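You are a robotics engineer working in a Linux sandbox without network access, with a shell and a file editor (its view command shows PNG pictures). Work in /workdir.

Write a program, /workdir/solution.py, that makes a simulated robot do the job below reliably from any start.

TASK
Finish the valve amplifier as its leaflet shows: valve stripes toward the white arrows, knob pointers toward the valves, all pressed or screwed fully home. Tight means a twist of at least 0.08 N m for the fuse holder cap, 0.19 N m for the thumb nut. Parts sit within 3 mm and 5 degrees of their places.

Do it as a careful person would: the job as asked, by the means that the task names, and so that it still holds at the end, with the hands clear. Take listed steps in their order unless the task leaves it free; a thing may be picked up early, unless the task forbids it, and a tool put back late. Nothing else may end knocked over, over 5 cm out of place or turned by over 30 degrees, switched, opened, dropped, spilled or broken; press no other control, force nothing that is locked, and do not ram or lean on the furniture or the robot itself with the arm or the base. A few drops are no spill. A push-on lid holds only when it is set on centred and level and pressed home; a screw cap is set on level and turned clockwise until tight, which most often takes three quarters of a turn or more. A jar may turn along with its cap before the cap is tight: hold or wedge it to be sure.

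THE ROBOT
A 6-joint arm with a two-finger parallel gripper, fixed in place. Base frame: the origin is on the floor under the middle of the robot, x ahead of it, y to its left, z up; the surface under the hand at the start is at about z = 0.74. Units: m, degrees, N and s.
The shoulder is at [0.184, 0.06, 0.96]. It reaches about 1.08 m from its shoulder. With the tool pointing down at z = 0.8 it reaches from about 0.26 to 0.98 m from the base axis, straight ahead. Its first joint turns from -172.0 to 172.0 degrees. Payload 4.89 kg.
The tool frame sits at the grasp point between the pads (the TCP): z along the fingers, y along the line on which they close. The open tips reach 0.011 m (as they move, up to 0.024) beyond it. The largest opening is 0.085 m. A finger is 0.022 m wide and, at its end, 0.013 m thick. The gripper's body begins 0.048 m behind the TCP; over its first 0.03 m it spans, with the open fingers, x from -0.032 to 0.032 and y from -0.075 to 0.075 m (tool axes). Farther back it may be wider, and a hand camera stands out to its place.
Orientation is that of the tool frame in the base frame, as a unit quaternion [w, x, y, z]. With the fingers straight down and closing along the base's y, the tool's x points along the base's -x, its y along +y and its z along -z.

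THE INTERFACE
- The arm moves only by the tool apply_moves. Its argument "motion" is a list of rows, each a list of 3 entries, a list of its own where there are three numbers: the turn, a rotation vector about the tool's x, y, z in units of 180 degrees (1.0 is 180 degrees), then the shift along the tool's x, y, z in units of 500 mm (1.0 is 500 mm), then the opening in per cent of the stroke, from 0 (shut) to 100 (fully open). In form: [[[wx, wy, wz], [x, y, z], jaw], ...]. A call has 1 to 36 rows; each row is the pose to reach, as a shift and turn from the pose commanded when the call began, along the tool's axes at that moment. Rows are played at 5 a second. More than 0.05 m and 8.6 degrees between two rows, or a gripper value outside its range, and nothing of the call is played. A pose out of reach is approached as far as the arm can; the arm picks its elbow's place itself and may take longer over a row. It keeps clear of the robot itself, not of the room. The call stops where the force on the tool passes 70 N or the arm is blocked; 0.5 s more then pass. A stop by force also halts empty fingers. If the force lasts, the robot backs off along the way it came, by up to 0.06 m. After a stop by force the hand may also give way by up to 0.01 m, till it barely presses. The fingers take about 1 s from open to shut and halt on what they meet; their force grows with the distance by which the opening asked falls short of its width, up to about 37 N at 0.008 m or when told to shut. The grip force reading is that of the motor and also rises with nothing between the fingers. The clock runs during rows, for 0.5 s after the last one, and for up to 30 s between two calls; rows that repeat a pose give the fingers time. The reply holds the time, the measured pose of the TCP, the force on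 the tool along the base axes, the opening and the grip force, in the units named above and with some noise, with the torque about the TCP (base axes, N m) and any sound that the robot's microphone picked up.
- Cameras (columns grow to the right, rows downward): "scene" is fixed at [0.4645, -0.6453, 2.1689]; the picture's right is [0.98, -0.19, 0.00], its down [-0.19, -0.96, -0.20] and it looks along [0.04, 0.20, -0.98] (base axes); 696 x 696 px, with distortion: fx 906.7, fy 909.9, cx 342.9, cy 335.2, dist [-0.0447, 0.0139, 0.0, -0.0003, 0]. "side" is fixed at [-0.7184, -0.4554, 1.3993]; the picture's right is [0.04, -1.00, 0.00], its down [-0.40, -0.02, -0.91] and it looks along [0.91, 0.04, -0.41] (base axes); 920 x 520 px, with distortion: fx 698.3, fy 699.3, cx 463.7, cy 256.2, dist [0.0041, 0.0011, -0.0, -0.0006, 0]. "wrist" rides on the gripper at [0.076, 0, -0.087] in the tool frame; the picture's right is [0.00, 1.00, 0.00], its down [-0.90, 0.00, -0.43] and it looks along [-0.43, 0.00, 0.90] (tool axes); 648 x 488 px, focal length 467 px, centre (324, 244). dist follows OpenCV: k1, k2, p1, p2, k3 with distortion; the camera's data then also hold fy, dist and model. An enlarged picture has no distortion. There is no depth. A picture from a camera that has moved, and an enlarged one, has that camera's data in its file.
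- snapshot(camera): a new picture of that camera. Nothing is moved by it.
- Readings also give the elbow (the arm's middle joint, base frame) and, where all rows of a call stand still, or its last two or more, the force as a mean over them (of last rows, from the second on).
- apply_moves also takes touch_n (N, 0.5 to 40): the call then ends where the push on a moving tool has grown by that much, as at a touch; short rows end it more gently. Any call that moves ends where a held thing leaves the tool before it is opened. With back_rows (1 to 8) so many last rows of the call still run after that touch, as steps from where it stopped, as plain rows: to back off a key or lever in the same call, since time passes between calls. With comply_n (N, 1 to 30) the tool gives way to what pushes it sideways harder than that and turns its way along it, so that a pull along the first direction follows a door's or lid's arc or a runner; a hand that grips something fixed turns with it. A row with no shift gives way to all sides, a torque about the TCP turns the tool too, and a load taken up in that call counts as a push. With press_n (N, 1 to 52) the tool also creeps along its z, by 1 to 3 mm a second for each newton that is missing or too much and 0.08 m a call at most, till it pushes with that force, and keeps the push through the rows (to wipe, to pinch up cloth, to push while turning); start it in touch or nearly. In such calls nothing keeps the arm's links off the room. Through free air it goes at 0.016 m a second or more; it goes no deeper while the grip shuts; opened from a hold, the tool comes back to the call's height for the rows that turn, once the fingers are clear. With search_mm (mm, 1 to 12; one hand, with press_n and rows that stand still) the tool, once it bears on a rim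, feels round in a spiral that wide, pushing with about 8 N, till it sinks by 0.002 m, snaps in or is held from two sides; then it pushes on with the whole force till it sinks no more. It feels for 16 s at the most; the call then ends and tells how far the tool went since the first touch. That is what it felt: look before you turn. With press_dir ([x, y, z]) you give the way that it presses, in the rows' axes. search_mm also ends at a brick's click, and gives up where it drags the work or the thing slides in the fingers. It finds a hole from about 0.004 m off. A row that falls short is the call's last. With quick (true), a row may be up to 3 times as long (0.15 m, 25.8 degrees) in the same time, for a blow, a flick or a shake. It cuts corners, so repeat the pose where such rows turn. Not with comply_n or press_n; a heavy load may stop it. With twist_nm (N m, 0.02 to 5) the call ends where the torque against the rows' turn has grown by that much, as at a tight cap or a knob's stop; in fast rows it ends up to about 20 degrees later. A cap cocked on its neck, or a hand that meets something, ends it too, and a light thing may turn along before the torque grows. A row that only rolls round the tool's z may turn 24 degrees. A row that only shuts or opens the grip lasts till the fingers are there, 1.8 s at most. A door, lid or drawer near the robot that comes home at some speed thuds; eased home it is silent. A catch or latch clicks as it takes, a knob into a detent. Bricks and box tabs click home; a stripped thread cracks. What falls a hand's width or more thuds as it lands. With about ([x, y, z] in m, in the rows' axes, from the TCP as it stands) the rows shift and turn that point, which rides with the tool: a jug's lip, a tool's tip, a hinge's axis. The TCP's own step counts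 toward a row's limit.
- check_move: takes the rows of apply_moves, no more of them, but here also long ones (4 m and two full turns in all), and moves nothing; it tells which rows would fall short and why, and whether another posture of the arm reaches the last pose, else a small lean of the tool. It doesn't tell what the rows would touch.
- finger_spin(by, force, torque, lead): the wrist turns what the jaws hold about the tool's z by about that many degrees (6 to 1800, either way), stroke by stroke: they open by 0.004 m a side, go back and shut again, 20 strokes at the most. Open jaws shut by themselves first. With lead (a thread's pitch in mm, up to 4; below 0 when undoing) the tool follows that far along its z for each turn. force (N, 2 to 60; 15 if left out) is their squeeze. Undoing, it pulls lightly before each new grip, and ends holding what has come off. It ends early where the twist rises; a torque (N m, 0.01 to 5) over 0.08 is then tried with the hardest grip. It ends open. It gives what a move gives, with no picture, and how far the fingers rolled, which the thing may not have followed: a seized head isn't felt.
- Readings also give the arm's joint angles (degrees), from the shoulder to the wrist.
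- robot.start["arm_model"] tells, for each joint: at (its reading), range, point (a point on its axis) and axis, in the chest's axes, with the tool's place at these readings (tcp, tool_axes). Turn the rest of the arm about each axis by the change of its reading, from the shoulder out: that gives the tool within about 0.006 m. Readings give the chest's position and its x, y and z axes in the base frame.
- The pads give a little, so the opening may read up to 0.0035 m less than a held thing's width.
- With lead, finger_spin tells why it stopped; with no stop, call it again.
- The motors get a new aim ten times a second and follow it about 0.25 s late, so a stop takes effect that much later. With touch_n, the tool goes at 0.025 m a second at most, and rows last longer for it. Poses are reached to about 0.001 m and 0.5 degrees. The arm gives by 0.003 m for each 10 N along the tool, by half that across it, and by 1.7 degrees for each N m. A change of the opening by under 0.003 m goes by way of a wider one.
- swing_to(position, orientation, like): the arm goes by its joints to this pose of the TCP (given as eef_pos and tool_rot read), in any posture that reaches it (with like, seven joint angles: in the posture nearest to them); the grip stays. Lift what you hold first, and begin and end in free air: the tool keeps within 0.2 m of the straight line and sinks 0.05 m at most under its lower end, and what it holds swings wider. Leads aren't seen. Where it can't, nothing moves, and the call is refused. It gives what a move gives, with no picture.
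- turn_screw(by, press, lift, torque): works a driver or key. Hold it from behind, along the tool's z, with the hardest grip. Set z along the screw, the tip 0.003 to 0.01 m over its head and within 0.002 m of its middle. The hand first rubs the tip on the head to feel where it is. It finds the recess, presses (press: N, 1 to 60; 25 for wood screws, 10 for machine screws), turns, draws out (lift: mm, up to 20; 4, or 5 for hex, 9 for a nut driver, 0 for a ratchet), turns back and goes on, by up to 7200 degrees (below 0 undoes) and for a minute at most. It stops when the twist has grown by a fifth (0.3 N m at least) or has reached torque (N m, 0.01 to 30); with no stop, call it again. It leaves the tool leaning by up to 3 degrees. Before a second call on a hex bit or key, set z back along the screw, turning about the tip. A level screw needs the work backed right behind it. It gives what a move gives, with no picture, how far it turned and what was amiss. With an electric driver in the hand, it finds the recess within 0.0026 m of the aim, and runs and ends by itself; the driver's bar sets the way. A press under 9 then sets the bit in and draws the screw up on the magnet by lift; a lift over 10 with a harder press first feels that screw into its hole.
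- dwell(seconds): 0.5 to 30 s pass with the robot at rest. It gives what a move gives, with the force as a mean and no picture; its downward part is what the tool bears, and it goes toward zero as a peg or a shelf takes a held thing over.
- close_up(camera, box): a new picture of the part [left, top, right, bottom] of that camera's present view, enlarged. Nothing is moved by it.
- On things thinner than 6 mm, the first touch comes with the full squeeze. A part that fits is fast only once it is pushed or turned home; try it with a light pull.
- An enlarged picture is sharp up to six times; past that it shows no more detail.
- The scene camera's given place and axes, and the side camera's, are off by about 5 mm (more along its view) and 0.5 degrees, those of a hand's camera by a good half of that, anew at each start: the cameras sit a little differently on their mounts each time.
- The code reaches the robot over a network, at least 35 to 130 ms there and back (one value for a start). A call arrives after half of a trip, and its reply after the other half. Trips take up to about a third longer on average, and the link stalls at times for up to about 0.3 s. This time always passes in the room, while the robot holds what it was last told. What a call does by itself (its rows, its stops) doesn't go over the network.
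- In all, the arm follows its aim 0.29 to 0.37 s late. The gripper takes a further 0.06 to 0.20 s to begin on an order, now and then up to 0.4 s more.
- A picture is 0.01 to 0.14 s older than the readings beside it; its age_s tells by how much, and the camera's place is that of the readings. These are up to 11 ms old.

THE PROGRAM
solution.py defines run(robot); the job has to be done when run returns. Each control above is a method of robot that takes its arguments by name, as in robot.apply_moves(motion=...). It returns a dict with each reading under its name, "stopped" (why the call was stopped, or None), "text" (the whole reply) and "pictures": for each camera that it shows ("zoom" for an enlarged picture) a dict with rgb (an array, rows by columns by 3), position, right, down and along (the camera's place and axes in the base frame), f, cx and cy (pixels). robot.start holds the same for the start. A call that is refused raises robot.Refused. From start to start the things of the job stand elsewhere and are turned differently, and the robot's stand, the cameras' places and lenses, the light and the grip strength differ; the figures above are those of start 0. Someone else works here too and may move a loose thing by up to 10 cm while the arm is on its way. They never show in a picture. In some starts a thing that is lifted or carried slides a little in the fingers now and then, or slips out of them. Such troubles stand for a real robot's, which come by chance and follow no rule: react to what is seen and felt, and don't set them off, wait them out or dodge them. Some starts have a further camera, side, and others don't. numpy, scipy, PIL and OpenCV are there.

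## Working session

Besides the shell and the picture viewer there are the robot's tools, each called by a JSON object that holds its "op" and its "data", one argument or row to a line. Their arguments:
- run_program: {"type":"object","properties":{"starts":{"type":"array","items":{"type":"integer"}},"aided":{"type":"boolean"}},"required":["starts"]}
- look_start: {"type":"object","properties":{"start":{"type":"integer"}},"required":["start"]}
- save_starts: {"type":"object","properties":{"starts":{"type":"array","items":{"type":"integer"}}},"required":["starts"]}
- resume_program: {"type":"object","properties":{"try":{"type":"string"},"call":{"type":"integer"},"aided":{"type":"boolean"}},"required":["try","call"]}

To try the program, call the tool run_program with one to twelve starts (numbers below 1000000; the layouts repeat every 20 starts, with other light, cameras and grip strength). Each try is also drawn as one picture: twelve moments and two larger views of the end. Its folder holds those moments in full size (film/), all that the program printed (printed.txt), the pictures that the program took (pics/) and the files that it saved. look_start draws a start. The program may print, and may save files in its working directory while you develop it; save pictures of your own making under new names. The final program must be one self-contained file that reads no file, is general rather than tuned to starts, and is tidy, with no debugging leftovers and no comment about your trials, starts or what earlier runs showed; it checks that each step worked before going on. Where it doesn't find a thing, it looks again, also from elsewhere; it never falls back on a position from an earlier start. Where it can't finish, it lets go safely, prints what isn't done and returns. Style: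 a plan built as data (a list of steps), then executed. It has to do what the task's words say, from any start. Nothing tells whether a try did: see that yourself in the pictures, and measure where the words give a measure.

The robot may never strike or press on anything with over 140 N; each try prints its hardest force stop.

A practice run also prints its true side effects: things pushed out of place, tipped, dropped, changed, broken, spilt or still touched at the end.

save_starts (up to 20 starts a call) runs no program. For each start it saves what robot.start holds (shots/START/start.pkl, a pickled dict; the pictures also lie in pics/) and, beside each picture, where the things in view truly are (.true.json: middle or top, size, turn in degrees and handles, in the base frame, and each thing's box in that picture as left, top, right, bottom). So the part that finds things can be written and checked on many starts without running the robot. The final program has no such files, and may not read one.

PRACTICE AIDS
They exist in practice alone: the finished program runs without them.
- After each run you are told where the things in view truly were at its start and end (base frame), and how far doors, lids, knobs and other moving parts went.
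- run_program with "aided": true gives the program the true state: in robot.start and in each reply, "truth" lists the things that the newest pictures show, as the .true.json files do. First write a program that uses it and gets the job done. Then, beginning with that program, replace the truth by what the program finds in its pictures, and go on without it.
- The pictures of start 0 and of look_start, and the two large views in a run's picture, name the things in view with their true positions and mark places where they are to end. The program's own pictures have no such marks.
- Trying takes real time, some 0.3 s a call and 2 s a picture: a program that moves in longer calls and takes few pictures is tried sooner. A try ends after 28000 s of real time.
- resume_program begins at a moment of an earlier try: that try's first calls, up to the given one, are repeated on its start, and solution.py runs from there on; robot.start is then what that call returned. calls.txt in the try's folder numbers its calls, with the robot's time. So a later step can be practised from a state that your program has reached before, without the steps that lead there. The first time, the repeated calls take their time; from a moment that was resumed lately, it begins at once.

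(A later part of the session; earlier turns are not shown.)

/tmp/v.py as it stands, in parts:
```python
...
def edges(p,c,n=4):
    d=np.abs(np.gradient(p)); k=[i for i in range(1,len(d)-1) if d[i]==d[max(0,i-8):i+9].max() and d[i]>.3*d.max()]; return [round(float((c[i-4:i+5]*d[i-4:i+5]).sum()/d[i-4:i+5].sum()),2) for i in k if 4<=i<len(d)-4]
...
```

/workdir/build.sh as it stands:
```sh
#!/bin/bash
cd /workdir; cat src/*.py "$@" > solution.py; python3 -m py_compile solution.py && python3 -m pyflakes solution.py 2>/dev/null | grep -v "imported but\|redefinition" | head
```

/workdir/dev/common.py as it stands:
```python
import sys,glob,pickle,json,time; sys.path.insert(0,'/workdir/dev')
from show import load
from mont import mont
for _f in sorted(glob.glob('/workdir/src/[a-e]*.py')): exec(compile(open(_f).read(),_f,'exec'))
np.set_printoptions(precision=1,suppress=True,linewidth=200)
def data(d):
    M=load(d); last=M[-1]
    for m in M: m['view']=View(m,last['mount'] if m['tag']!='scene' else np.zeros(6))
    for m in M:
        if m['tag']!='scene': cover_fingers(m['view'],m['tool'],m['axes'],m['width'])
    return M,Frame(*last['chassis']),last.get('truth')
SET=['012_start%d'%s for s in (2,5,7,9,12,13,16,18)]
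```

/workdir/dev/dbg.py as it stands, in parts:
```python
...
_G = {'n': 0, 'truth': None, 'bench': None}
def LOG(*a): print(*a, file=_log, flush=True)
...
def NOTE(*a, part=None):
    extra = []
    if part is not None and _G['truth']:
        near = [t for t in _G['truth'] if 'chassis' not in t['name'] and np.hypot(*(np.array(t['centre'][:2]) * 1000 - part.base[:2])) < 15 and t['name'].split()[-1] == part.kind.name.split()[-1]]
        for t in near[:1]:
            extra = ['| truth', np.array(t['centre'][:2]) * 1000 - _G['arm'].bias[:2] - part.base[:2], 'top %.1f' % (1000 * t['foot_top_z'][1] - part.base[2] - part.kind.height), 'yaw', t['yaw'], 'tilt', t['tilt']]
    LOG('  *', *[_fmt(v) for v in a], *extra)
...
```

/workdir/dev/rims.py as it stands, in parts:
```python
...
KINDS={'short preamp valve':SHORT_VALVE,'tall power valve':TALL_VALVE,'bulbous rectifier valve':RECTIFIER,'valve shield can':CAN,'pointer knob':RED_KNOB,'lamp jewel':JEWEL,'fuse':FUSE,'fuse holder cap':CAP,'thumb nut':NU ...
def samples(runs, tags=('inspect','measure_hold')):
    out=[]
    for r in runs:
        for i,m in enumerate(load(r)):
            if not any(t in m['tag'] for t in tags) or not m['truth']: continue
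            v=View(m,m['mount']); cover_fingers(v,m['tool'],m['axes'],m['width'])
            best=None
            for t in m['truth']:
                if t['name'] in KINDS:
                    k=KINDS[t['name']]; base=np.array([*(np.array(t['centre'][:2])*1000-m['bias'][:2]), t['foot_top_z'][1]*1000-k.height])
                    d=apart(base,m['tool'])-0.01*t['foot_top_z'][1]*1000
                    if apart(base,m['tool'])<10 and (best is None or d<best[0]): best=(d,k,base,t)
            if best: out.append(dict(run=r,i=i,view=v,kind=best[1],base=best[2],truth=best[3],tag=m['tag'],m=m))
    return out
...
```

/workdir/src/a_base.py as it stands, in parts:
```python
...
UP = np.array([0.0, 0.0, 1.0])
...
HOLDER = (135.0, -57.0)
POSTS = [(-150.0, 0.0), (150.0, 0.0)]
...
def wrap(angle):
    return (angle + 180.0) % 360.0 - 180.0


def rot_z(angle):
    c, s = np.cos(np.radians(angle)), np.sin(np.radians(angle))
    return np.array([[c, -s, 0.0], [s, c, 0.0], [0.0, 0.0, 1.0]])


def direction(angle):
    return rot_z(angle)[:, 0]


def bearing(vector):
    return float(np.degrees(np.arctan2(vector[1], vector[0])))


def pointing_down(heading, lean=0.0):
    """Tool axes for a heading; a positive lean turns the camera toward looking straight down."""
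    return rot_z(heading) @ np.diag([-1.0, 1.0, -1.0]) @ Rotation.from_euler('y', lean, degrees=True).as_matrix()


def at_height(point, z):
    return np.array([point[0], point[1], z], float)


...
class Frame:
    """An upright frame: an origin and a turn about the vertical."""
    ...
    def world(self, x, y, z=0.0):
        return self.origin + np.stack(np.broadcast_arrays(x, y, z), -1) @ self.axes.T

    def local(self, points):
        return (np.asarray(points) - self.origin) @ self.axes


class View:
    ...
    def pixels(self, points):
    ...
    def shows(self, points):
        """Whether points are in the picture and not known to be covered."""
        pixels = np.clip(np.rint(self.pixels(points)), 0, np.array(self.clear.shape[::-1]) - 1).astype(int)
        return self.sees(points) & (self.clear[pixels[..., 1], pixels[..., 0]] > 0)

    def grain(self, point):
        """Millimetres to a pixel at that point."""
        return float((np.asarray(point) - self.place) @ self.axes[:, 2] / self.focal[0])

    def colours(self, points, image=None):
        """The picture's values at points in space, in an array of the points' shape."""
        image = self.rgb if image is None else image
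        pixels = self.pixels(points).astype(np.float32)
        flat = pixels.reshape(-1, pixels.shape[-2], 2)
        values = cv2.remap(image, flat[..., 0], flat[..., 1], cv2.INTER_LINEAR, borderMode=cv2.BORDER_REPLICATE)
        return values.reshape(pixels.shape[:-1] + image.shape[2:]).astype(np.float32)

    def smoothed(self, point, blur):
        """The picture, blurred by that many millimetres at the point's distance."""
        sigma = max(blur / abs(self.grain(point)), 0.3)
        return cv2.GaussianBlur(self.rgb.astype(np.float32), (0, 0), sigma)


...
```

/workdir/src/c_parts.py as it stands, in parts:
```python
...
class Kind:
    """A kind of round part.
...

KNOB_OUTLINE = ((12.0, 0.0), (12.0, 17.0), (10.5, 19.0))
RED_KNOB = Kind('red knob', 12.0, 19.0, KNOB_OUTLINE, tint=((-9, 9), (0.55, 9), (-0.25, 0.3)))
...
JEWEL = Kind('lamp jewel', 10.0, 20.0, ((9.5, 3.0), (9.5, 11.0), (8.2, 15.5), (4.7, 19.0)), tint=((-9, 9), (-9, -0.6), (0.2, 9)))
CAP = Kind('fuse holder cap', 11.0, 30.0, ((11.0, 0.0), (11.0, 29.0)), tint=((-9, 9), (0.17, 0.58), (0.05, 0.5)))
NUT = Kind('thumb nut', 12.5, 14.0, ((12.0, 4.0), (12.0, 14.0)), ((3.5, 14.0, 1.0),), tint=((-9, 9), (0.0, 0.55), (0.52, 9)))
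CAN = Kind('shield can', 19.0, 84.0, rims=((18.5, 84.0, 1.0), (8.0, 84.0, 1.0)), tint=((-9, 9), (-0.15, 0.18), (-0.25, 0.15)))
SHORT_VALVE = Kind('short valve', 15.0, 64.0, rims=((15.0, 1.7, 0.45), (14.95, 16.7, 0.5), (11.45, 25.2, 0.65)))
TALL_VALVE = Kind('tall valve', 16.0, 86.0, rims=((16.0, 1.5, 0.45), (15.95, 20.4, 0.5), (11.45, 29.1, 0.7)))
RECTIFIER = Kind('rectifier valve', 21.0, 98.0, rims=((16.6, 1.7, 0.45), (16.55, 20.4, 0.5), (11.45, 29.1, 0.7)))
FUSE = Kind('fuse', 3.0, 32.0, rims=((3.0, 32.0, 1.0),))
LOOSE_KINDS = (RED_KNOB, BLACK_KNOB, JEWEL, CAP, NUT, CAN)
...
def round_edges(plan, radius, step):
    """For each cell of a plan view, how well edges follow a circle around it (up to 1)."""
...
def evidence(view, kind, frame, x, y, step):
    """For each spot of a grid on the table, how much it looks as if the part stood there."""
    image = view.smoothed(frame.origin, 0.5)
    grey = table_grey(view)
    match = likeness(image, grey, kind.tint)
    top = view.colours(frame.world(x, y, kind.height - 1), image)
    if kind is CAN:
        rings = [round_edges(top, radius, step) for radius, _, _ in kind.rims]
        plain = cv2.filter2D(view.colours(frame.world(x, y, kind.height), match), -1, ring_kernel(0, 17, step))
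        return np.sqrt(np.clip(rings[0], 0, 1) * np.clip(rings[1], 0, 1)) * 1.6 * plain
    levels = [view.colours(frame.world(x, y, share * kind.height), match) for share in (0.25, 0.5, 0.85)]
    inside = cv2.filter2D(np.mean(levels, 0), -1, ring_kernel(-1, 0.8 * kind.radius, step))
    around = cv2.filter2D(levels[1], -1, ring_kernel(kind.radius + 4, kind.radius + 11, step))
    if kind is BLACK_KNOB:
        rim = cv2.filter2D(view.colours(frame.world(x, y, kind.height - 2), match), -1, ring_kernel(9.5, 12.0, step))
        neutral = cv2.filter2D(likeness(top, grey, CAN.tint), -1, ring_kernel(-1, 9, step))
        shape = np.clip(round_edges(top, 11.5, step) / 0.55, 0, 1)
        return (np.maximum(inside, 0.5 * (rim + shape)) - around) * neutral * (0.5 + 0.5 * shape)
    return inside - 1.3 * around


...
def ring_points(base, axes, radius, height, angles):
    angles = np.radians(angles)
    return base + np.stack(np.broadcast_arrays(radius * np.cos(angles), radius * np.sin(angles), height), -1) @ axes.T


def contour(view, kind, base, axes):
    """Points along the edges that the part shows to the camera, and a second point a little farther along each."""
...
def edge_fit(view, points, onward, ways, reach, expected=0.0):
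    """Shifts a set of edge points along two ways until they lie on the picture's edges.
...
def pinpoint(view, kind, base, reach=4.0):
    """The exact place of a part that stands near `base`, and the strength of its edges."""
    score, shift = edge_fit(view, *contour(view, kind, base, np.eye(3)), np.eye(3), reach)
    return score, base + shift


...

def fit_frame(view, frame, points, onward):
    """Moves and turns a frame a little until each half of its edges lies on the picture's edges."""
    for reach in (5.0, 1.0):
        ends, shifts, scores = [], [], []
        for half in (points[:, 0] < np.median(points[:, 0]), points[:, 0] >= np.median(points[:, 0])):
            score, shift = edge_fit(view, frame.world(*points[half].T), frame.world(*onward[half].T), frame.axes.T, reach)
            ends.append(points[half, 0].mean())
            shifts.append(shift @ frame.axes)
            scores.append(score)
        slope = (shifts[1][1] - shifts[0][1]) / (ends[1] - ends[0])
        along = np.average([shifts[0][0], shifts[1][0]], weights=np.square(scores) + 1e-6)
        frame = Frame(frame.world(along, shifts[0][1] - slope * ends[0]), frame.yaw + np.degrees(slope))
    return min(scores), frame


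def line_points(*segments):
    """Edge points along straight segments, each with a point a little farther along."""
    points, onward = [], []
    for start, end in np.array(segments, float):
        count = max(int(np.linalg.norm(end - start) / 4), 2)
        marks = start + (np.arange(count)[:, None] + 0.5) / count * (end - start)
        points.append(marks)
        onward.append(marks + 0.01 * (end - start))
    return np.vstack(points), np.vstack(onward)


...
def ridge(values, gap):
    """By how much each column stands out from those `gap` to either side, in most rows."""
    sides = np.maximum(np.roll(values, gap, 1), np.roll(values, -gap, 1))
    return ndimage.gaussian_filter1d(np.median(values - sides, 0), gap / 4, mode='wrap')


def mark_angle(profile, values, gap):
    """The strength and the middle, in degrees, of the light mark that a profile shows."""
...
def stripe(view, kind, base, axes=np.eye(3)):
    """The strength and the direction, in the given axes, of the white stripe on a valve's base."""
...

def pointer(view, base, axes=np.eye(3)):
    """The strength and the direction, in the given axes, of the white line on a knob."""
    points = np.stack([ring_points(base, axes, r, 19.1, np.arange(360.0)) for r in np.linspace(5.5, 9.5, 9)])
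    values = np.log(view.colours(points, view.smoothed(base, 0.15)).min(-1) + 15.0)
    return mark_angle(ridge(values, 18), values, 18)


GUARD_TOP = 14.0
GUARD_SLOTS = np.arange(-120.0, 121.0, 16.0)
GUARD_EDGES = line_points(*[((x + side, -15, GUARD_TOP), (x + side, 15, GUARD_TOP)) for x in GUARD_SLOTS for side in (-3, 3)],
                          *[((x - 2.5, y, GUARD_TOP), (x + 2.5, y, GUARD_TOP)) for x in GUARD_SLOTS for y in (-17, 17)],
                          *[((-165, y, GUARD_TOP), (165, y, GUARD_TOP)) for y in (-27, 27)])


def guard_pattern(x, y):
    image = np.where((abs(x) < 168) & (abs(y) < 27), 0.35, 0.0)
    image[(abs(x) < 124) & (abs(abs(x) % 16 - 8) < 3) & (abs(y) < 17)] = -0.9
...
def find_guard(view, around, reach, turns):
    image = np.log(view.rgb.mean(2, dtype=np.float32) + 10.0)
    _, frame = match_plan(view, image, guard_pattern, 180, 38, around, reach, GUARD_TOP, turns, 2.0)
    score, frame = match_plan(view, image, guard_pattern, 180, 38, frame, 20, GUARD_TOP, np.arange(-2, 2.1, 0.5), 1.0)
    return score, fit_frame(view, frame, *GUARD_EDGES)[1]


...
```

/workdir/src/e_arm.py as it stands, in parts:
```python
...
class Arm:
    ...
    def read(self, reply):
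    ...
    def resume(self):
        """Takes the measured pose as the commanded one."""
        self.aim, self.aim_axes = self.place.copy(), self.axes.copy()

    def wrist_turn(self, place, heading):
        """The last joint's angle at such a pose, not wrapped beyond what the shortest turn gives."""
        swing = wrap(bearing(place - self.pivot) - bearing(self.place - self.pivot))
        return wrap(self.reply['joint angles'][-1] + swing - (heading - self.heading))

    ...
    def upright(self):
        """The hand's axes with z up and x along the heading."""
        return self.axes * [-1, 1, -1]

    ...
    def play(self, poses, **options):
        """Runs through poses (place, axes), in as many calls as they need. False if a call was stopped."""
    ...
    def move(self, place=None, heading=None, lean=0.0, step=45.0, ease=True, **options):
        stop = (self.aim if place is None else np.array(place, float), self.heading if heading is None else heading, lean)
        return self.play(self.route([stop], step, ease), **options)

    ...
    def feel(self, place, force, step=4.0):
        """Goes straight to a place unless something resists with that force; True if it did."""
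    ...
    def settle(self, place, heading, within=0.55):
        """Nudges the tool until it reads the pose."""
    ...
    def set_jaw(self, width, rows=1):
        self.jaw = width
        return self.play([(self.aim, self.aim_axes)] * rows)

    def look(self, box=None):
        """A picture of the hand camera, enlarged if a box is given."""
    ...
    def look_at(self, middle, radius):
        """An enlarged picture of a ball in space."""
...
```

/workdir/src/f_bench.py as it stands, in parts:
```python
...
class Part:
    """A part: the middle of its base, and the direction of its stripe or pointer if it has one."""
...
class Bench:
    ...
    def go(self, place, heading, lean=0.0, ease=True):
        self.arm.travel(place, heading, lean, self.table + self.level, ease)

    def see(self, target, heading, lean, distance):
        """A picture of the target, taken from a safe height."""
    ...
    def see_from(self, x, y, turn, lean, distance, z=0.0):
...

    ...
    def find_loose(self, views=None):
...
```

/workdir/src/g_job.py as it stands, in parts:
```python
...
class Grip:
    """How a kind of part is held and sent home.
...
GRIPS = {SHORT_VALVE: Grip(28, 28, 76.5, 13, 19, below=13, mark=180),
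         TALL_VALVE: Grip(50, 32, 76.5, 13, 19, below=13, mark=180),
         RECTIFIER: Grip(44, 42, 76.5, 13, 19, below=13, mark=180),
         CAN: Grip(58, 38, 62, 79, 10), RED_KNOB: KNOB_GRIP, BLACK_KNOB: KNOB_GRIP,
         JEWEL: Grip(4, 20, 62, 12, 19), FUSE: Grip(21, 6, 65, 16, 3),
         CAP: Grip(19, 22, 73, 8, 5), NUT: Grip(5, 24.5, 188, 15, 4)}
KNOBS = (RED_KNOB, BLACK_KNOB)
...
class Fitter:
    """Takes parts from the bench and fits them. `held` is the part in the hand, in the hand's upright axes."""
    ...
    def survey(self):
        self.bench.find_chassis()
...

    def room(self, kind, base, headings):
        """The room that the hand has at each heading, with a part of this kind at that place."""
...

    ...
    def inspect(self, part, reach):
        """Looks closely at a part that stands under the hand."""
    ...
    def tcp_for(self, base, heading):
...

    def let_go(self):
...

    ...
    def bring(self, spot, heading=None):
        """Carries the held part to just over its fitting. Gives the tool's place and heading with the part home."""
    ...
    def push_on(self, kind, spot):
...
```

View /tmp/a.png

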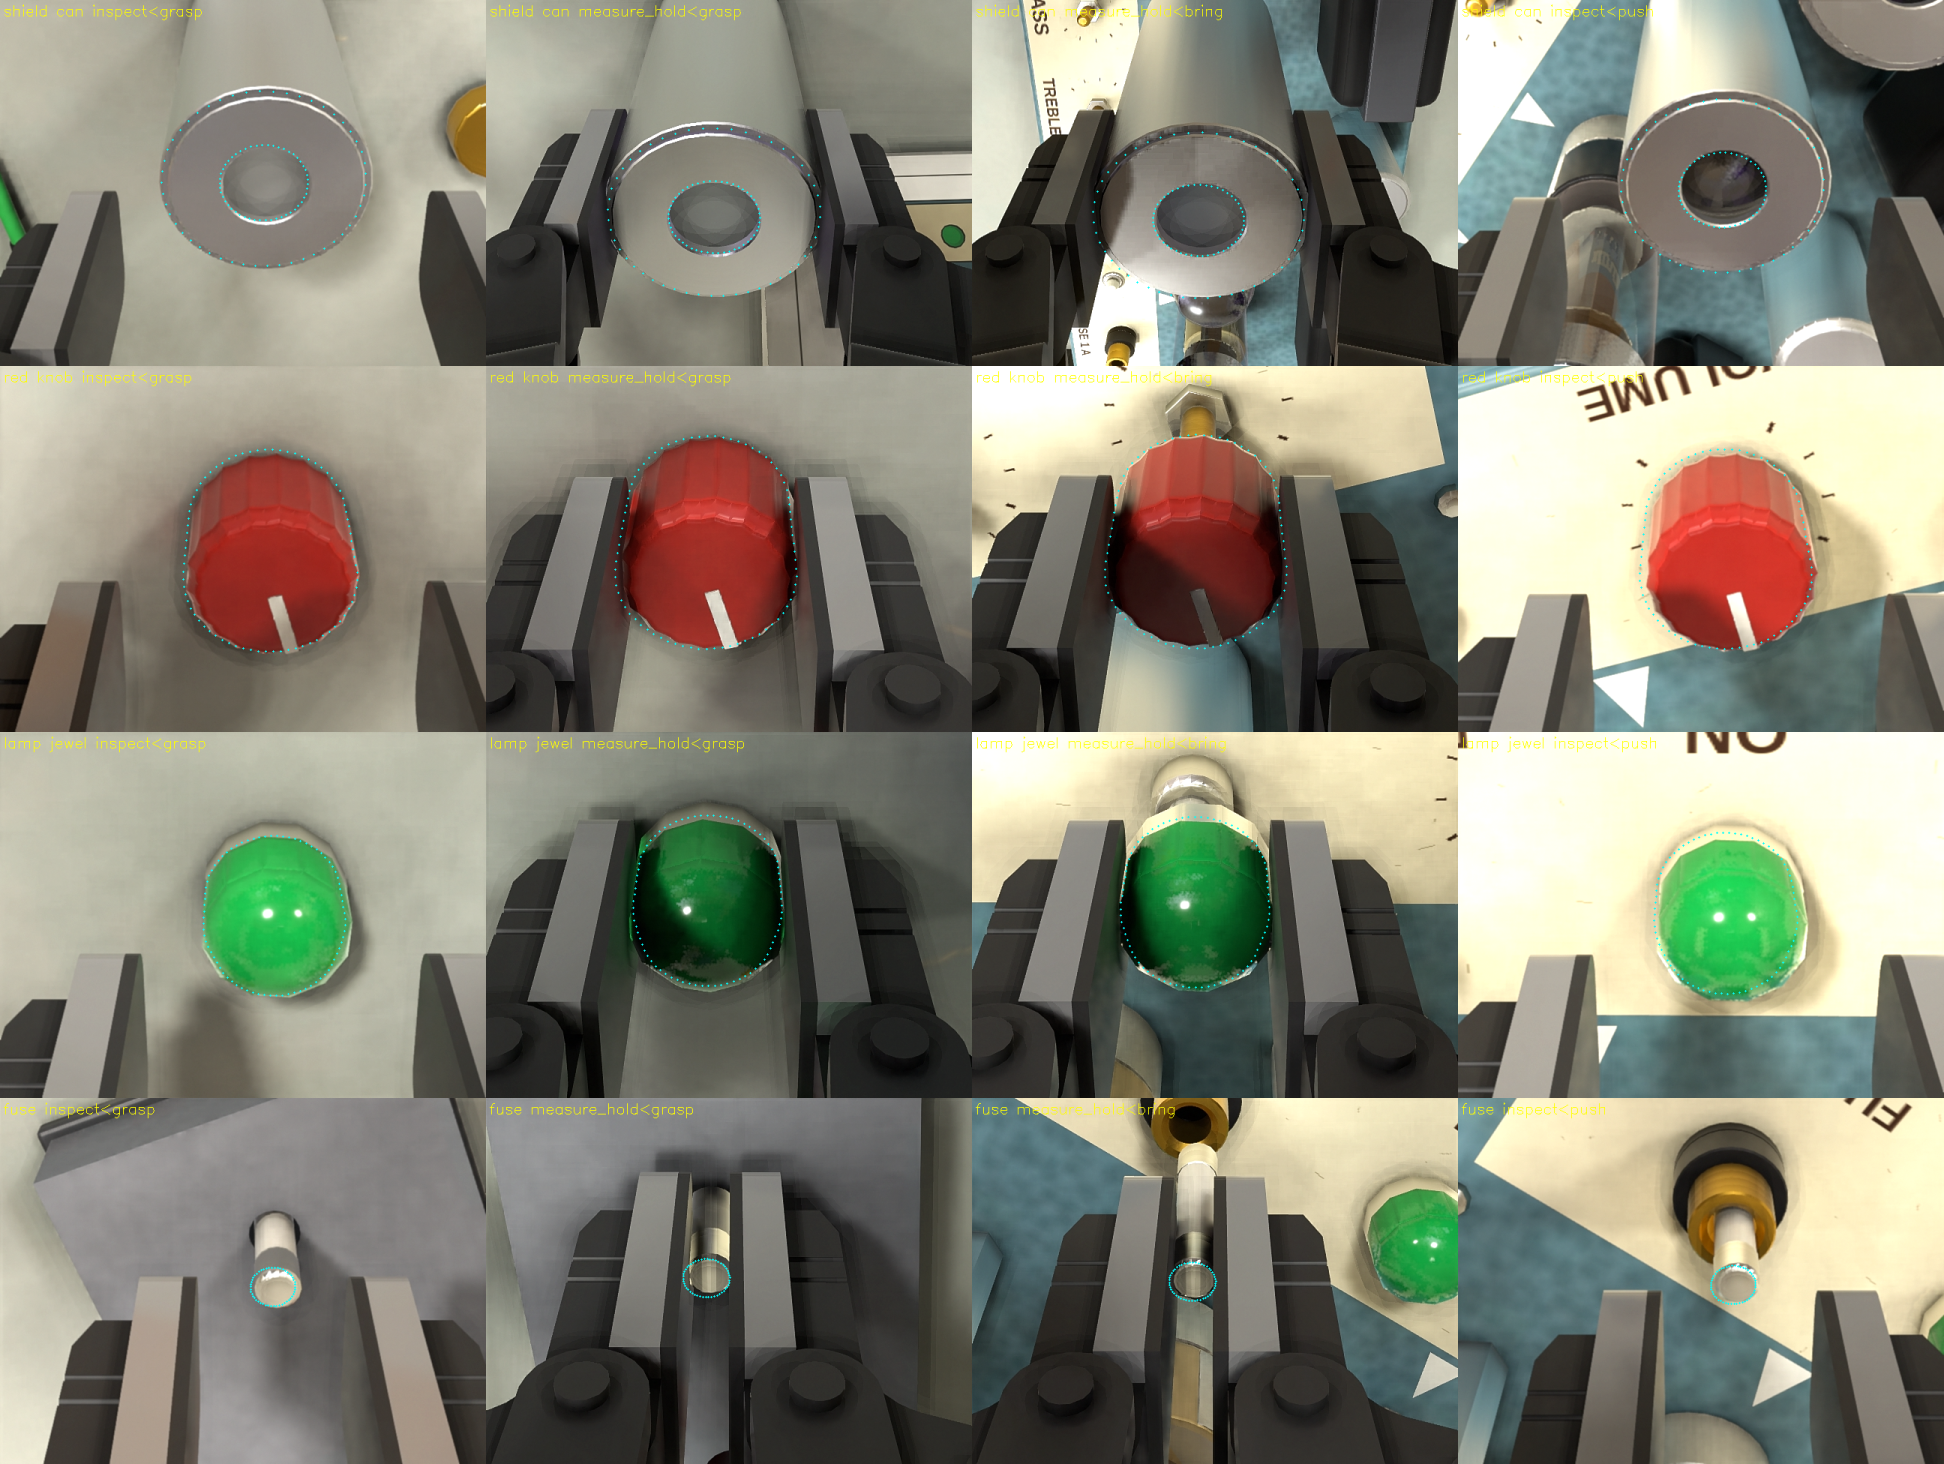

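```bash
cd /workdir; cat > /tmp/t.py <<'E'
exec(open('/workdir/dev/rims.py').read())
S=samples(['013_start3','013_start5','013_start7','013_start12'])
def score(kind,ss):
    tot=[]
    for s in ss:
        v=s['view']; p,o=contour(v,kind,s['base'],np.eye(3)); al=v.pixels(o)-v.pixels(p); n=al[:,::-1]*[1,-1]/np.linalg.norm(al,axis=1,keepdims=True)
        w=v.shows(p); g=0.3/v.grain(s['base']); px=v.pixels(p)
        a,b=(cv2.remap(s['img'],*np.moveaxis((px+sd*g*n)[None].astype(np.float32),-1,0),cv2.INTER_LINEAR)[0] for sd in (-1,1))
        c=np.sqrt(((a-b)**2).mean(-1)); tot.append((c/(c+0.2))[w].mean())
    return np.mean(tot)
RED_KNOB.outline=((11.7,0.3),(11.6,16.5),(10.5,19.0))
CAN.rims=((18.0,84.0,1.0),(8.0,84.0,1.0),(19.0,83.0,0.5))
FUSE.outline=((3.0,24.0),(3.1,31.5)); FUSE.rims=((2.6,32.0,1.0),)
for kind in (RED_KNOB,JEWEL,CAN,FUSE):
    ss=[s for s in S if s['kind'] is kind and s['truth']['tilt']<2 and 'inspect<take' not in s['tag']][::2 if kind is RED_KNOB else 1]
    for s in ss: s['true']=s['base'].copy(); s['img']=np.log(s['view'].smoothed(s['base'],0.2)+10)
    for it in range(3):
        res=[]
        for s in ss:
            sc,s['base']=pinpoint(s['view'],kind,s['true'],1.5)
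            res.append([sc,*((s['base']-s['true'])@rot_z(bearing(s['view'].place-s['base'])))[:2]])
        res=np.array(res)
        print(kind.name,len(ss),kind.outline,kind.rims,'score %.2f'%res[:,0].mean(),'min %.2f'%res[:,0].min(),'mean',np.round(res[:,1:].mean(0)*10),'sd',np.round(res[:,1:].std(0)*10), flush=True)
        if it==2: break
        for s in ss: s['base']=s['base']-direction(bearing(s['view'].place-s['base']))*res[:,1].mean()
        for attr in ('outline','rims'):
            for i in range(len(getattr(kind,attr))):
                best=[]
                for dr in (-.4,-.2,0,.2,.4):
                    for dz in (-.8,-.4,0,.4,.8):
                        old=getattr(kind,attr); new=[list(x) for x in old]; new[i][0]=round(new[i][0]+dr,1); new[i][1]=round(new[i][1]+dz,1)
                        setattr(kind,attr,tuple(map(tuple,new))); best.append((score(kind,ss)-1e-3*(abs(dr)+abs(dz)),getattr(kind,attr))); setattr(kind,attr,old)
                setattr(kind,attr,max(best)[1])
E
python3 /tmp/t.py | sed 's/np.float64//g'
cat > /tmp/t2.py <<'E'
exec(open('/workdir/dev/rims.py').read())
S=samples(['013_start3','013_start5','013_start7','013_start12'])
for kind in (SHORT_VALVE,TALL_VALVE,RECTIFIER):
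    ss=[s for s in S if s['kind'] is kind and s['truth']['tilt']<2]
    rows=[]
    for s in ss:
        v=s['view']; sc,b=pinpoint(v,kind,s['base'],1.5); true=s['truth']['yaw']-90; th=wrap(true-bearing(v.place-b)); r0=kind.rims
        row=[th]
        for dr in (0,0.4,0.8):
            kind.rims=((r0[0][0]+dr,)+r0[0][1:],)+r0[1:]
            st,a=stripe(v,kind,b); row+=[wrap(a-true) if st>0.15 else np.nan]; kind.rims=r0
        rows.append(row+[st*10])
    rows=np.array(sorted(rows)); print(kind.name); print(rows.T.round(0))
E
python3 /tmp/t2.py
```

```text
red knob 24 ((11.7, 0.3), (11.6, 16.5), (10.5, 19.0)) () score 0.62 min 0.58 mean [ 0. -0.] sd [3. 4.]
red knob 24 ((11.9, 1.1), (11.6, 16.5), (10.3, 19.0)) () score 0.64 min 0.60 mean [-0.  0.] sd [3. 4.]
red knob 24 ((11.9, 1.1), (11.6, 16.5), (10.3, 19.0)) () score 0.64 min 0.60 mean [-0.  0.] sd [3. 4.]
lamp jewel 8 ((9.5, 3.0), (9.5, 11.0), (8.2, 15.5), (4.7, 19.0)) () score 0.65 min 0.56 mean [-6. -1.] sd [3. 3.]
lamp jewel 8 ((9.3, 3.8), (9.7, 11.4), (8.6, 14.7), (5.1, 19.0)) () score 0.66 min 0.59 mean [ 0. -1.] sd [3. 3.]
lamp jewel 8 ((9.5, 4.2), (9.5, 12.2), (9.0, 14.3), (5.1, 19.0)) () score 0.67 min 0.58 mean [ 0. -1.] sd [3. 3.]
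shield can 32 () ((18.0, 84.0, 1.0), (8.0, 84.0, 1.0), (19.0, 83.0, 0.5)) score 0.53 min 0.42 mean [2. 0.] sd [4. 4.]
shield can 32 () ((18.2, 84.0, 1.0), (8.0, 83.6, 1.0), (19.2, 83.0, 0.5)) score 0.55 min 0.43 mean [-0.  0.] sd [4. 4.]
shield can 32 () ((18.2, 84.0, 1.0), (8.0, 83.6, 1.0), (19.2, 83.0, 0.5)) score 0.55 min 0.43 mean [-0.  0.] sd [4. 4.]
fuse 8 ((3.0, 24.0), (3.1, 31.5)) ((2.6, 32.0, 1.0),) score 0.52 min 0.38 mean [-0. -3.] sd [5. 2.]
fuse 8 ((3.0, 24.8), (2.9, 31.5)) ((2.6, 32.0, 1.0),) score 0.56 min 0.40 mean [-1. -3.] sd [4. 2.]
fuse 8 ((3.2, 25.6), (2.9, 31.5)) ((2.6, 32.0, 1.0),) score 0.56 min 0.39 mean [-0. -3.] sd [4. 2.]
short valve
[[-48. -48. -48. -47. -46. -45. -45. -44. -43. -42. -42. -42. -42. -41. -41. -41.  63.  63.  63.  63.  64.  64.  64.  65.  66.  66.  66.  68.  69.  69.  69.]
 [  0.  -1.  -0.  -0.   1.  -0.   1.   0.  -0.   1.   0.   0.   0.   0.   1.  -0.   0.  -0.  nan  nan  -0.  -1.  -2.  nan  nan  nan  nan  nan  nan  nan  nan]
 [  3.   2.   2.   2.   3.   2.   3.   2.   2.   3.   2.   2.   2.   2.   2.   2.  -4.  -4.  -4.  nan  -4.  -5.  -5.  -5.  -6.  -5.  nan  -6.  -6.  nan  -6.]
 [  5.   4.   4.   4.   5.   4.   5.   4.   4.   4.   4.   4.   4.   4.   4.   4.  -8.  -8.  -8.  nan  -8.  -9.  -9.  -9. -10.  -9.  nan -10. -11.  nan -10.]
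 [  5.   4.   7.   7.   6.   5.   7.   6.   3.   6.   7.   7.   6.   7.   6.   6.   6.   4.   5.   1.   5.   4.   6.   4.   5.   5.   1.   2.   5.   0.   3.]]
tall valve
[[44. 44. 44. 45. 45. 46. 46. 46. 48. 48. 49. 49. 49. 49. 49. 49. 49. 49. 49. 49. 49. 50. 50. 50. 50. 50. 51. 52. 53. 53. 53.]
 [-0. -0.  0. -0.  1.  0. -0. -0. -0.  1.  0.  1.  0.  0.  0.  1. -0.  0. -0.  0.  1.  0.  0. -1.  1.  1.  0.  1.  0.  1.  0.]
 [-2. -2. -2. -2. -1. -2. -2. -2. -2. -2. -2. -2. -2. -2. -3. -2. -3. -3. -3. -2. -1. -2. -2. -3. -2. -2. -2. -2. -2. -2. -2.]
 [-4. -4. -4. -4. -4. -4. -4. -4. -4. -4. -4. -3. -4. -5. -5. -4. -4. -3. -5. -4. -4. -4. -5. -5. -4. -4. -5. -5. -5. -4. -4.]
 [ 6.  7.  3.  6.  3.  6.  5.  6.  6.  4.  5.  4.  5.  4.  5.  4.  4.  4.  5.  6.  6.  6.  7.  5.  6.  7.  6.  5.  6.  6.  5.]]
rectifier valve
[[ 60.  61.  61.  62.  65.  65.  65.  66.  66.  66.  66.  66.  67.  67.  67.  67.]
 [ -0.   1.   2.   0.   0.  nan  nan  nan  nan  nan  nan  nan  nan  nan  nan  nan]
 [ -4.  -3.  -2.  -4.  -4.  -5.  -4.  nan  -5.  -6.  -5.  -4.  -6.  -4.  -5.  nan]
 [ nan  -7.  -6.  -9.  -8.  -9.  nan  nan  nan -10.  -9.  nan  nan  nan  nan  nan]
 [  1.   3.   3.   2.   2.   2.   1.   0.   0.   2.   2.   1.   1.   0.   0.   0.]]
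```

```bash
cd /workdir; python3 - <<'E'
p='src/c_parts.py'; s=open(p).read()
s=s.replace("KNOB_OUTLINE = ((12.0, 0.0), (12.0, 17.0), (10.5, 19.0))","KNOB_OUTLINE = ((11.9, 1.1), (11.6, 16.5), (10.3, 19.0))")
s=s.replace("((9.5, 3.0), (9.5, 11.0), (8.2, 15.5), (4.7, 19.0))","((9.5, 4.2), (9.5, 12.2), (8.9, 14.5), (5.1, 19.0))")
s=s.replace("rims=((18.5, 84.0, 1.0), (8.0, 84.0, 1.0))","rims=((18.2, 84.0, 1.0), (8.0, 83.7, 1.0), (19.2, 83.0, 0.5))")
s=s.replace("rings = [round_edges(top, radius, step) for radius, _, _ in kind.rims]","rings = [round_edges(top, radius, step) for radius in (18.5, 8.0)]")
s=s.replace("FUSE = Kind('fuse', 3.0, 32.0, rims=((3.0, 32.0, 1.0),))","FUSE = Kind('fuse', 3.0, 32.0, ((3.1, 25.0), (3.0, 31.5)), ((2.6, 32.0, 1.0),))")
old=s[s.index("def pointer("):s.index("GUARD_TOP = ")]
new='''def pointer(view, base, axes=np.eye(3)):
    """The strength and the direction, in the given axes, of the white line on a knob."""
    image = view.smoothed(base, 0.15)
    points = np.stack([ring_points(base, axes, r, 19.1, np.arange(360.0)) for r in np.linspace(5.5, 9.5, 9)])
    values = np.log(view.colours(points, image).min(-1) + 15.0)
    strength, angle = mark_angle(ridge(values, 18), values, 18)
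    across, along = np.meshgrid(np.linspace(-2.2, 2.2, 45), np.linspace(3.5, 9.3, 15))
    strip = base + np.stack([along, across, np.full_like(along, 19.1)], -1) @ (axes @ rot_z(angle)).T
    light = view.colours(strip, image).min(-1)
    light -= np.linspace(light[:, :4].mean(1), light[:, -4:].mean(1), 45, axis=1)
    weight = np.clip(light / np.maximum(light.max(1, keepdims=True), 1.0) - 0.3, 0, 0.4) + 1e-9
    slope = np.polyfit(along[:, 0], (weight * across).sum(1) / weight.sum(1), 1)[0]
    return strength, angle + float(np.clip(np.degrees(slope), -6, 6))


'''
s=s.replace(old,new)
open(p,'w').write(s)
E
cat > /tmp/t2.py <<'E'
exec(open('/workdir/dev/rims.py').read())
S=samples(['013_start3','013_start5','013_start7','013_start12'])
rows=[]
for s in S:
    if s['kind'] is RED_KNOB:
        sc,b=pinpoint(s['view'],RED_KNOB,s['base'],1.5); st,a=pointer(s['view'],b); rows.append((wrap(a-s['truth']['yaw']-90),st))
print(np.array(rows).T)
prev=None
for s in S:
    if 'measure_hold' in s['tag']:
        m=s['m']; ax=m['axes']*[-1,1,-1]; k=s['kind']; v=s['view']
        rel=(s['base']-m['tool'])@ax
        if 'grasp' in s['tag']:
            sc,sh=edge_fit(v,*contour(v,k,s['base'],ax),ax.T[[0,1]],2.); prev=rel; fit0=rel+sh@ax; y0=s['truth']['yaw']-bearing(ax[:,0])
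        elif prev is not None:
            b=m['tool']+ax@fit0
            r=[edge_fit(v,*contour(v,k,b,ax),ax.T[w],3.) for w in ([0,1],[0,2])]
            print(s['run'][4:],k.name,'true change',rel-prev,'yaw %.0f'%wrap(s['truth']['yaw']-bearing(ax[:,0])-y0),'tilt',s['truth']['tilt'],'fit xy',r[0][1]@ax,'fit xz',r[1][1]@ax, '%.2f %.2f'%(sc,r[0][0])); prev=None
E
python3 /tmp/t2.py
```

```text
[[ 0.6  0.6 -0.3 -0.3  0.6  0.6  0.4  0.1 -1.1 -0.1 -0.1 -0.2  0.2  0.4 -0.2  0.5  0.5  0.3  1.  -0.3 -0.3 -0.3  0.3  0.5  0.5  0.3  0.4 -0.3  0.2  0.5  0.7  0.7 -0.2  0.3 -0.1  0.2 -0.2 -0.3  0.7
   0.2  0.5  0.4  0.2  0.4 -0.5 -0.1  1.  -0.  -0.8  0.3  0.8  1.1  0.2 -0.1  0.  -0.1 -0.1 -0.3 -0.6 -0.3 -0.1  0.5]
 [ 1.3  1.2  1.1  0.5  1.1  1.3  1.3  1.1  0.5  1.2  1.2  1.1  0.9  1.1  1.2  1.3  1.2  1.   0.8  1.2  1.2  1.1  0.9  1.   1.2  1.3  1.1  1.   0.9  1.2  1.2  1.1  0.8  0.9  1.2  1.2  1.1  1.2  0.9
   0.5  0.9  1.2  1.2  1.2  0.9  0.9  1.1  1.2  1.2  0.8  0.9  1.1  1.2  1.   0.8  1.1  1.2  1.2  0.9  0.7  1.   1.1]]
start3 short valve true change [-0.8  0.1  0.1] yaw 0 tilt 0 fit xy [-0.2  0.1 -0. ] fit xz [ 0.1 -0.  -0.5] 0.56 0.61
start3 short valve true change [-0.   0.  -0.2] yaw -0 tilt 0 fit xy [-0.2  0.1 -0. ] fit xz [ 0.1  0.  -0.5] 0.62 0.66
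start3 tall valve true change [-0.4 -0.3  0.5] yaw -0 tilt 1 fit xy [-0.   0.1  0. ] fit xz [-0.1 -0.   0.2] 0.60 0.66
start3 tall valve true change [-0.6 -0.4 -0.1] yaw 1 tilt 0 fit xy [-0.2  0.1  0. ] fit xz [-0.1 -0.  -0.3] 0.60 0.68
start3 rectifier valve true change [ 0.3  0.3 -0.3] yaw -0 tilt 0 fit xy [ 0.1 -0.   0. ] fit xz [ 0.  -0.   0.2] 0.57 0.49
start3 shield can true change [ 0.7 -0.6 -0. ] yaw 1 tilt 0 fit xy [0.1 0.2 0. ] fit xz [-0.6 -0.   0.9] 0.57 0.62
start3 shield can true change [-0.8 -0.3  0.6] yaw -0 tilt 0 fit xy [ 0.2 -0.4  0. ] fit xz [-0.4 -0.   0.8] 0.50 0.49
start3 red knob true change [-0.   0.4  0. ] yaw 0 tilt 0 fit xy [ 0.  -0.4  0. ] fit xz [ 0.9 -0.  -1.2] 0.65 0.64
start3 red knob true change [-0.   0.1 -0.8] yaw -1 tilt 3 fit xy [-1.3 -0.3 -0. ] fit xz [ 0.7  0.  -2.5] 0.68 0.56
start3 red knob true change [-0.2 -0.   0.3] yaw -0 tilt 0 fit xy [ 0.3  0.6 -0. ] fit xz [ 0.8  0.  -0.7] 0.67 0.67
start3 red knob true change [-0.4  0.  -1.5] yaw -2 tilt 0 fit xy [-1.  -0.1  0. ] fit xz [ 0.6 -0.  -2.2] 0.63 0.58
start3 lamp jewel true change [ 0.4 -0.4  0.2] yaw 8 tilt 0 fit xy [ 0.3 -0.3 -0. ] fit xz [ 1.2  0.  -1.5] 0.73 0.74
start3 fuse true change [-0.1  0.1  0.1] yaw 0 tilt 1 fit xy [ 0.  -0.1 -0. ] fit xz [ 1.6  0.  -2.2] 0.71 0.61
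start5 short valve true change [-0.2  0.3 -0.2] yaw 0 tilt 0 fit xy [-0.3  0.3  0. ] fit xz [-0.4  0.   0.3] 0.60 0.65
start5 short valve true change [-0.1  0.1  0.4] yaw 0 tilt 0 fit xy [-0.1 -0.1  0. ] fit xz [ 0.3 -0.  -0.7] 0.61 0.66
start5 tall valve true change [0.  0.2 0.2] yaw 0 tilt 0 fit xy [-0.3 -0.4  0. ] fit xz [-0.6  0.   0.8] 0.64 0.71
start5 tall valve true change [ 0.3  0.8 -0.3] yaw 0 tilt 0 fit xy [ 0.6  0.4 -0. ] fit xz [ 0.8  0.  -0.6] 0.63 0.71
start5 rectifier valve true change [-0.4  0.8  0.1] yaw -0 tilt 0 fit xy [-0.   0.3  0. ] fit xz [ 0.2  0.  -0.4] 0.58 0.49
start5 shield can true change [-0.3 -0.1  0.4] yaw -0 tilt 0 fit xy [ 0.2  0.2 -0. ] fit xz [ 0.8 -0.  -0.6] 0.59 0.64
start5 shield can true change [-0.2 -0.3  0.5] yaw -0 tilt 0 fit xy [-0.1  0.1 -0. ] fit xz [ 0.2 -0.  -0.3] 0.69 0.58
start5 red knob true change [-0.2  0.1 -0.2] yaw -0 tilt 0 fit xy [0.3 0.2 0. ] fit xz [ 1.   0.  -0.9] 0.67 0.65
start5 red knob true change [-0.2 -0.1 -0.1] yaw 0 tilt 1 fit xy [-0.  -0.4  0. ] fit xz [ 1.  -0.  -1.6] 0.66 0.68
start5 red knob true change [-0.7 -0.6 -0.4] yaw -0 tilt 0 fit xy [ 0.4 -0.3  0. ] fit xz [ 1.2  0.  -1.3] 0.67 0.68
start7 short valve true change [-0.1  0.6 -0.1] yaw 1 tilt 0 fit xy [-0.2  0.2 -0. ] fit xz [-0.4  0.   0.4] 0.60 0.65
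start7 short valve true change [-0.4  0.2  0.7] yaw 1 tilt 0 fit xy [-0.1  0.1 -0. ] fit xz [ 0.1  0.  -0.2] 0.63 0.69
start7 tall valve true change [-0.9  0.7  0.4] yaw -1 tilt 0 fit xy [-0.1  0.5  0. ] fit xz [ 0.5  0.  -1.2] 0.65 0.69
start7 tall valve true change [-0.6 -1.  -0.1] yaw -0 tilt 0 fit xy [-0.  -0.5  0. ] fit xz [ 0.9  0.  -2. ] 0.65 0.71
start7 rectifier valve true change [ 0.1 -0.1  0.2] yaw 1 tilt 0 fit xy [-0.2 -0.   0. ] fit xz [ 0.4 -0.  -1.4] 0.53 0.50
start7 shield can true change [ 0.3 -0.9 -0.3] yaw 0 tilt 0 fit xy [-0.  0. -0.] fit xz [-0.3 -0.   0.4] 0.51 0.67
start7 shield can true change [-0.3  0.4  0.7] yaw -0 tilt 0 fit xy [0.2 0.  0. ] fit xz [-0.3 -0.   0.6] 0.50 0.58
start7 red knob true change [ 0.5 -0.2  0.6] yaw -0 tilt 0 fit xy [ 0.5  0.5 -0. ] fit xz [ 0.9 -0.  -0.6] 0.65 0.66
start12 short valve true change [-0.3  0.   0.7] yaw 0 tilt 0 fit xy [-0.2 -0.2  0. ] fit xz [ 0.5 -0.  -1.2] 0.60 0.65
start12 short valve true change [ 0.8 -0.3 -0. ] yaw -1 tilt 0 fit xy [-0.1  0.3  0. ] fit xz [-0.5  0.   0.7] 0.59 0.66
start12 tall valve true change [-0.5  0.2 -0.1] yaw 0 tilt 0 fit xy [-0.2 -0.2 -0. ] fit xz [ 0.2  0.  -0.7] 0.62 0.67
start12 tall valve true change [-0.1  0.1  0. ] yaw -0 tilt 0 fit xy [-0.  -0.1 -0. ] fit xz [ 0.3  0.  -0.7] 0.61 0.67
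start12 rectifier valve true change [-0.1 -0.3  0.4] yaw -1 tilt 0 fit xy [-0.  0.  0.] fit xz [-0.4  0.   0.7] 0.54 0.47
start12 shield can true change [ 0.9 -0.2 -0. ] yaw 0 tilt 0 fit xy [-0.2 -0.2 -0. ] fit xz [ 0.7  0.  -1.1] 0.58 0.51
start12 shield can true change [-0.3  0.2  0.5] yaw 1 tilt 1 fit xy [-0.2 -0.4 -0. ] fit xz [-0.   0.  -0.3] 0.52 0.55
start12 red knob true change [0.5 0.4 0.6] yaw 0 tilt 0 fit xy [0.3 0.  0. ] fit xz [ 0.4 -0.  -0.2] 0.67 0.68
start12 red knob true change [0.8 0.5 0.7] yaw -0 tilt 0 fit xy [ 0.4 -0.4  0. ] fit xz [0.4 0.  0. ] 0.62 0.69
start12 red knob true change [ 0.6 -0.4  0.1] yaw -0 tilt 0 fit xy [0.  0.3 0. ] fit xz [ 0.8  0.  -1.1] 0.64 0.68
start12 red knob true change [ 0.3  0.6 -0.3] yaw 0 tilt 0 fit xy [ 0.3 -0.3  0. ] fit xz [ 0.2 -0.   0.1] 0.62 0.64
start12 lamp jewel true change [-0.4  0.2  0.3] yaw 0 tilt 0 fit xy [ 0.2 -0.1 -0. ] fit xz [ 1.8 -0.  -2.5] 0.72 0.75
start12 fuse true change [ 0.5 -0.8  0.1] yaw -1 tilt 0 fit xy [-0.4 -2.  -0. ] fit xz [3.8 0.  2.6] 0.68 0.40
```

```bash
cd /workdir; python3 - <<'E'
p='src/c_parts.py'; s=open(p).read()
old=s[s.index("def fit_frame("):s.index("def line_points(")]
new='''def fit_frame(view, frame, points, onward, reach=5.0):
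    """Moves and turns a frame a little until each half of its edges lies on the picture's edges."""
    shown = view.shows(frame.world(*points.T))
    points, onward = points[shown], onward[shown]
    if len(points) < 20 or np.ptp(points[:, 0]) < 30:
        return 0.0, frame
    left = points[:, 0] < points[:, 0].mean()
    for span in (reach, 1.0):
        ends, shifts, scores = [], [], []
        for half in (left, ~left):
            score, shift = edge_fit(view, frame.world(*points[half].T), frame.world(*onward[half].T), frame.axes.T, span)
            ends.append(points[half, 0].mean())
            shifts.append(shift @ frame.axes)
            scores.append(score)
        slope = (shifts[1][1] - shifts[0][1]) / (ends[1] - ends[0])
        along = np.average([shifts[0][0], shifts[1][0]], weights=np.square(scores) + 1e-6)
        frame = Frame(frame.world(along, shifts[0][1] - slope * ends[0]), frame.yaw + np.degrees(slope))
    return min(scores), frame


'''
s=s.replace(old,new)
s=s.replace("FUSE = Kind(","GUARD = Kind('valve guard', 27.0, 14.0)\nFUSE = Kind(")
open(p,'w').write(s)
p='src/g_job.py'; s=open(p).read()
s=s.replace("NUT: Grip(5, 24.5, 188, 15, 4)}","NUT: Grip(5, 24.5, 188, 15, 4), GUARD: Grip(2.5, 54, 174, 17, 4)}")
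open(p,'w').write(s)
E
cat > dev/x_screw.py <<'E'


def run(robot):
    f = Fitter(robot); arm, bench = f.arm, f.bench
    def truth(name):
        arm.look_at(arm.place, 40)
        LOG('   truth', [(t['name'], bench.chassis.local(np.array(t['centre']) * 1000 - arm.bias), round(wrap(t['yaw'] - bench.chassis.yaw)), t['tilt']) for t in _G['truth'] if name in t['name']])
    def take(kind, spot):
        for k in range(3):
            try:
                return f.take(kind, spot)
            except Trouble as t:
                LOG('trouble', t); arm.set_jaw(50); arm.move(arm.aim + UP * 50); bench.find_loose()
    try:
        f.survey()
        f.push_on(FUSE, HOLDER)
        LOG('== cap')
        take(CAP, HOLDER)
        hs = np.arange(-180, 180, 5)
        LOG(dict(zip(hs.tolist(), f.room(CAP, f.seat(CAP, HOLDER), bench.back + hs).round().astype(int).tolist())))
        GRIPS[CAP].lead = 20
        home, heading = f.bring(HOLDER, bench.back + 45)
        arm.feel(home - UP * 5, 3.0, step=1.0); truth('cap')
        done = False
        for stroke in range(14):
            for part in range(2):
                h = arm.heading
                poses = [(arm.aim, pointing_down(h - 5 * k)) for k in (1, 2, 3, 4, 4, 4, 4)]
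                ok = arm.play(poses, press_n=4, twist_nm=0.2)
                arm.resume(); arm.aim = at_height(home, arm.place[2]); arm.aim_axes = pointing_down(arm.heading)
                if not ok: done = True; break
            truth('cap')
            arm.set_jaw(31, 2)
            arm.move(at_height(home, arm.place[2]), bench.back + 45, ease=False); arm.settle(arm.aim, bench.back + 45)
            arm.set_jaw(0, 2)
            if done: break
        for k in range(4):
            r = robot.finger_spin(by=30, force=15, torque=0.15 + 0.05 * k, lead=1.0); arm.read(r); arm.resume(); arm.jaw = 31; truth('cap')
            arm.move(at_height(home, arm.place[2]), bench.back + 45, ease=False); arm.settle(arm.aim, bench.back + 45)
        f.let_go(); arm.move(arm.aim + UP * 30, step=10); f.inspect(Part(CAP, f.seat(CAP, HOLDER)), 3)
        LOG('== guard')
        grip = GRIPS[GUARD]
        across = min((bench.guard.yaw + 90, bench.guard.yaw - 90), key=lambda h: abs(arm.wrist_turn(bench.guard.origin, h)))
        score, guard = find_guard(bench.see(bench.guard.world(0, 0, GUARD_TOP), across, 5, 340), bench.guard, 120, range(-30, 31, 3))
        heading = min((guard.yaw, guard.yaw + 180), key=lambda h: abs(arm.wrist_turn(guard.origin, h)))
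        guard = Frame(guard.origin, heading); bench.guard = None
        tcp = guard.world(0, 0, grip.height); NOTE(score, f.room(GUARD, guard.origin, [heading]))
        arm.jaw = grip.opening
        bench.go(tcp + UP * 40, heading)
        score, g2 = fit_frame(arm.look(), guard, *GUARD_EDGES); NOTE(score, guard.local(g2.origin), g2.yaw - guard.yaw)
        guard = g2; heading = guard.yaw; tcp = guard.world(0, 0, grip.height)
        arm.settle(at_height(tcp, arm.aim[2]), heading); arm.feel(tcp, 8.0); arm.settle(tcp, heading); arm.set_jaw(0, 2)
        def hold(old):
            hand = Frame(arm.place, bearing(arm.upright[:, 0]))
            score, g = fit_frame(arm.look(), Frame(hand.world(*old.base), hand.yaw + old.mark), *GUARD_EDGES, reach=3.0)
            new = Part(GUARD, hand.local(g.origin), wrap(g.yaw - hand.yaw)); NOTE('hold', score, new.base, new.mark); return new
        f.held = hold(Part(GUARD, np.array([0, 0, guard.origin[2] - arm.place[2]]), 0.0))
        arm.move(arm.aim + UP * 30, step=5, ease=False); f.held = hold(f.held); truth('guard')
        bench.level = 300
        seat = bench.chassis.world(0, 0, grip.seat)
        yaw = min((bench.chassis.yaw, bench.chassis.yaw + 180), key=lambda h: abs(arm.wrist_turn(seat, h)))
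        bench.go(f.tcp_for(seat, yaw) + UP * 30, yaw); f.held = hold(f.held)
        heading = yaw - f.held.mark; home = f.tcp_for(seat, heading)
        arm.move(home + UP * 21, heading, step=3.0); arm.settle(home + UP * 21, heading); truth('guard')
        arm.feel(home - UP * 4, 4.0, step=1.0); NOTE('guard down', arm.place - home); truth('guard')
        f.let_go(); arm.move(arm.aim + UP * 30, step=10); bench.see_from(0, 0, 0, 0, 330, 188); truth('guard')
        for post in POSTS:
            LOG('== nut')
            take(NUT, post)
            home, heading = f.bring(post, bench.back)
            arm.feel(home - UP * 4, 3.0, step=1.0); NOTE('nut down', arm.place - home); truth('nut')
            for k in range(8):
                r = robot.finger_spin(by=360, force=15, torque=0.3, lead=1.0); arm.read(r); arm.resume(); arm.jaw = 34; truth('nut')
                if arm.stopped: break
            f.let_go(); arm.move(arm.aim + UP * 30, step=10); f.inspect(Part(NUT, f.seat(NUT, post)), 3)
        f.bench.see_from(0, 0, 0, -15, 330, 150)
    except Exception as e:
        LOG(traceback.format_exc()); print('failed', repr(e))
E
./build.sh dev/dbg.py dev/x_screw.py
```

```text
(no output)
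```

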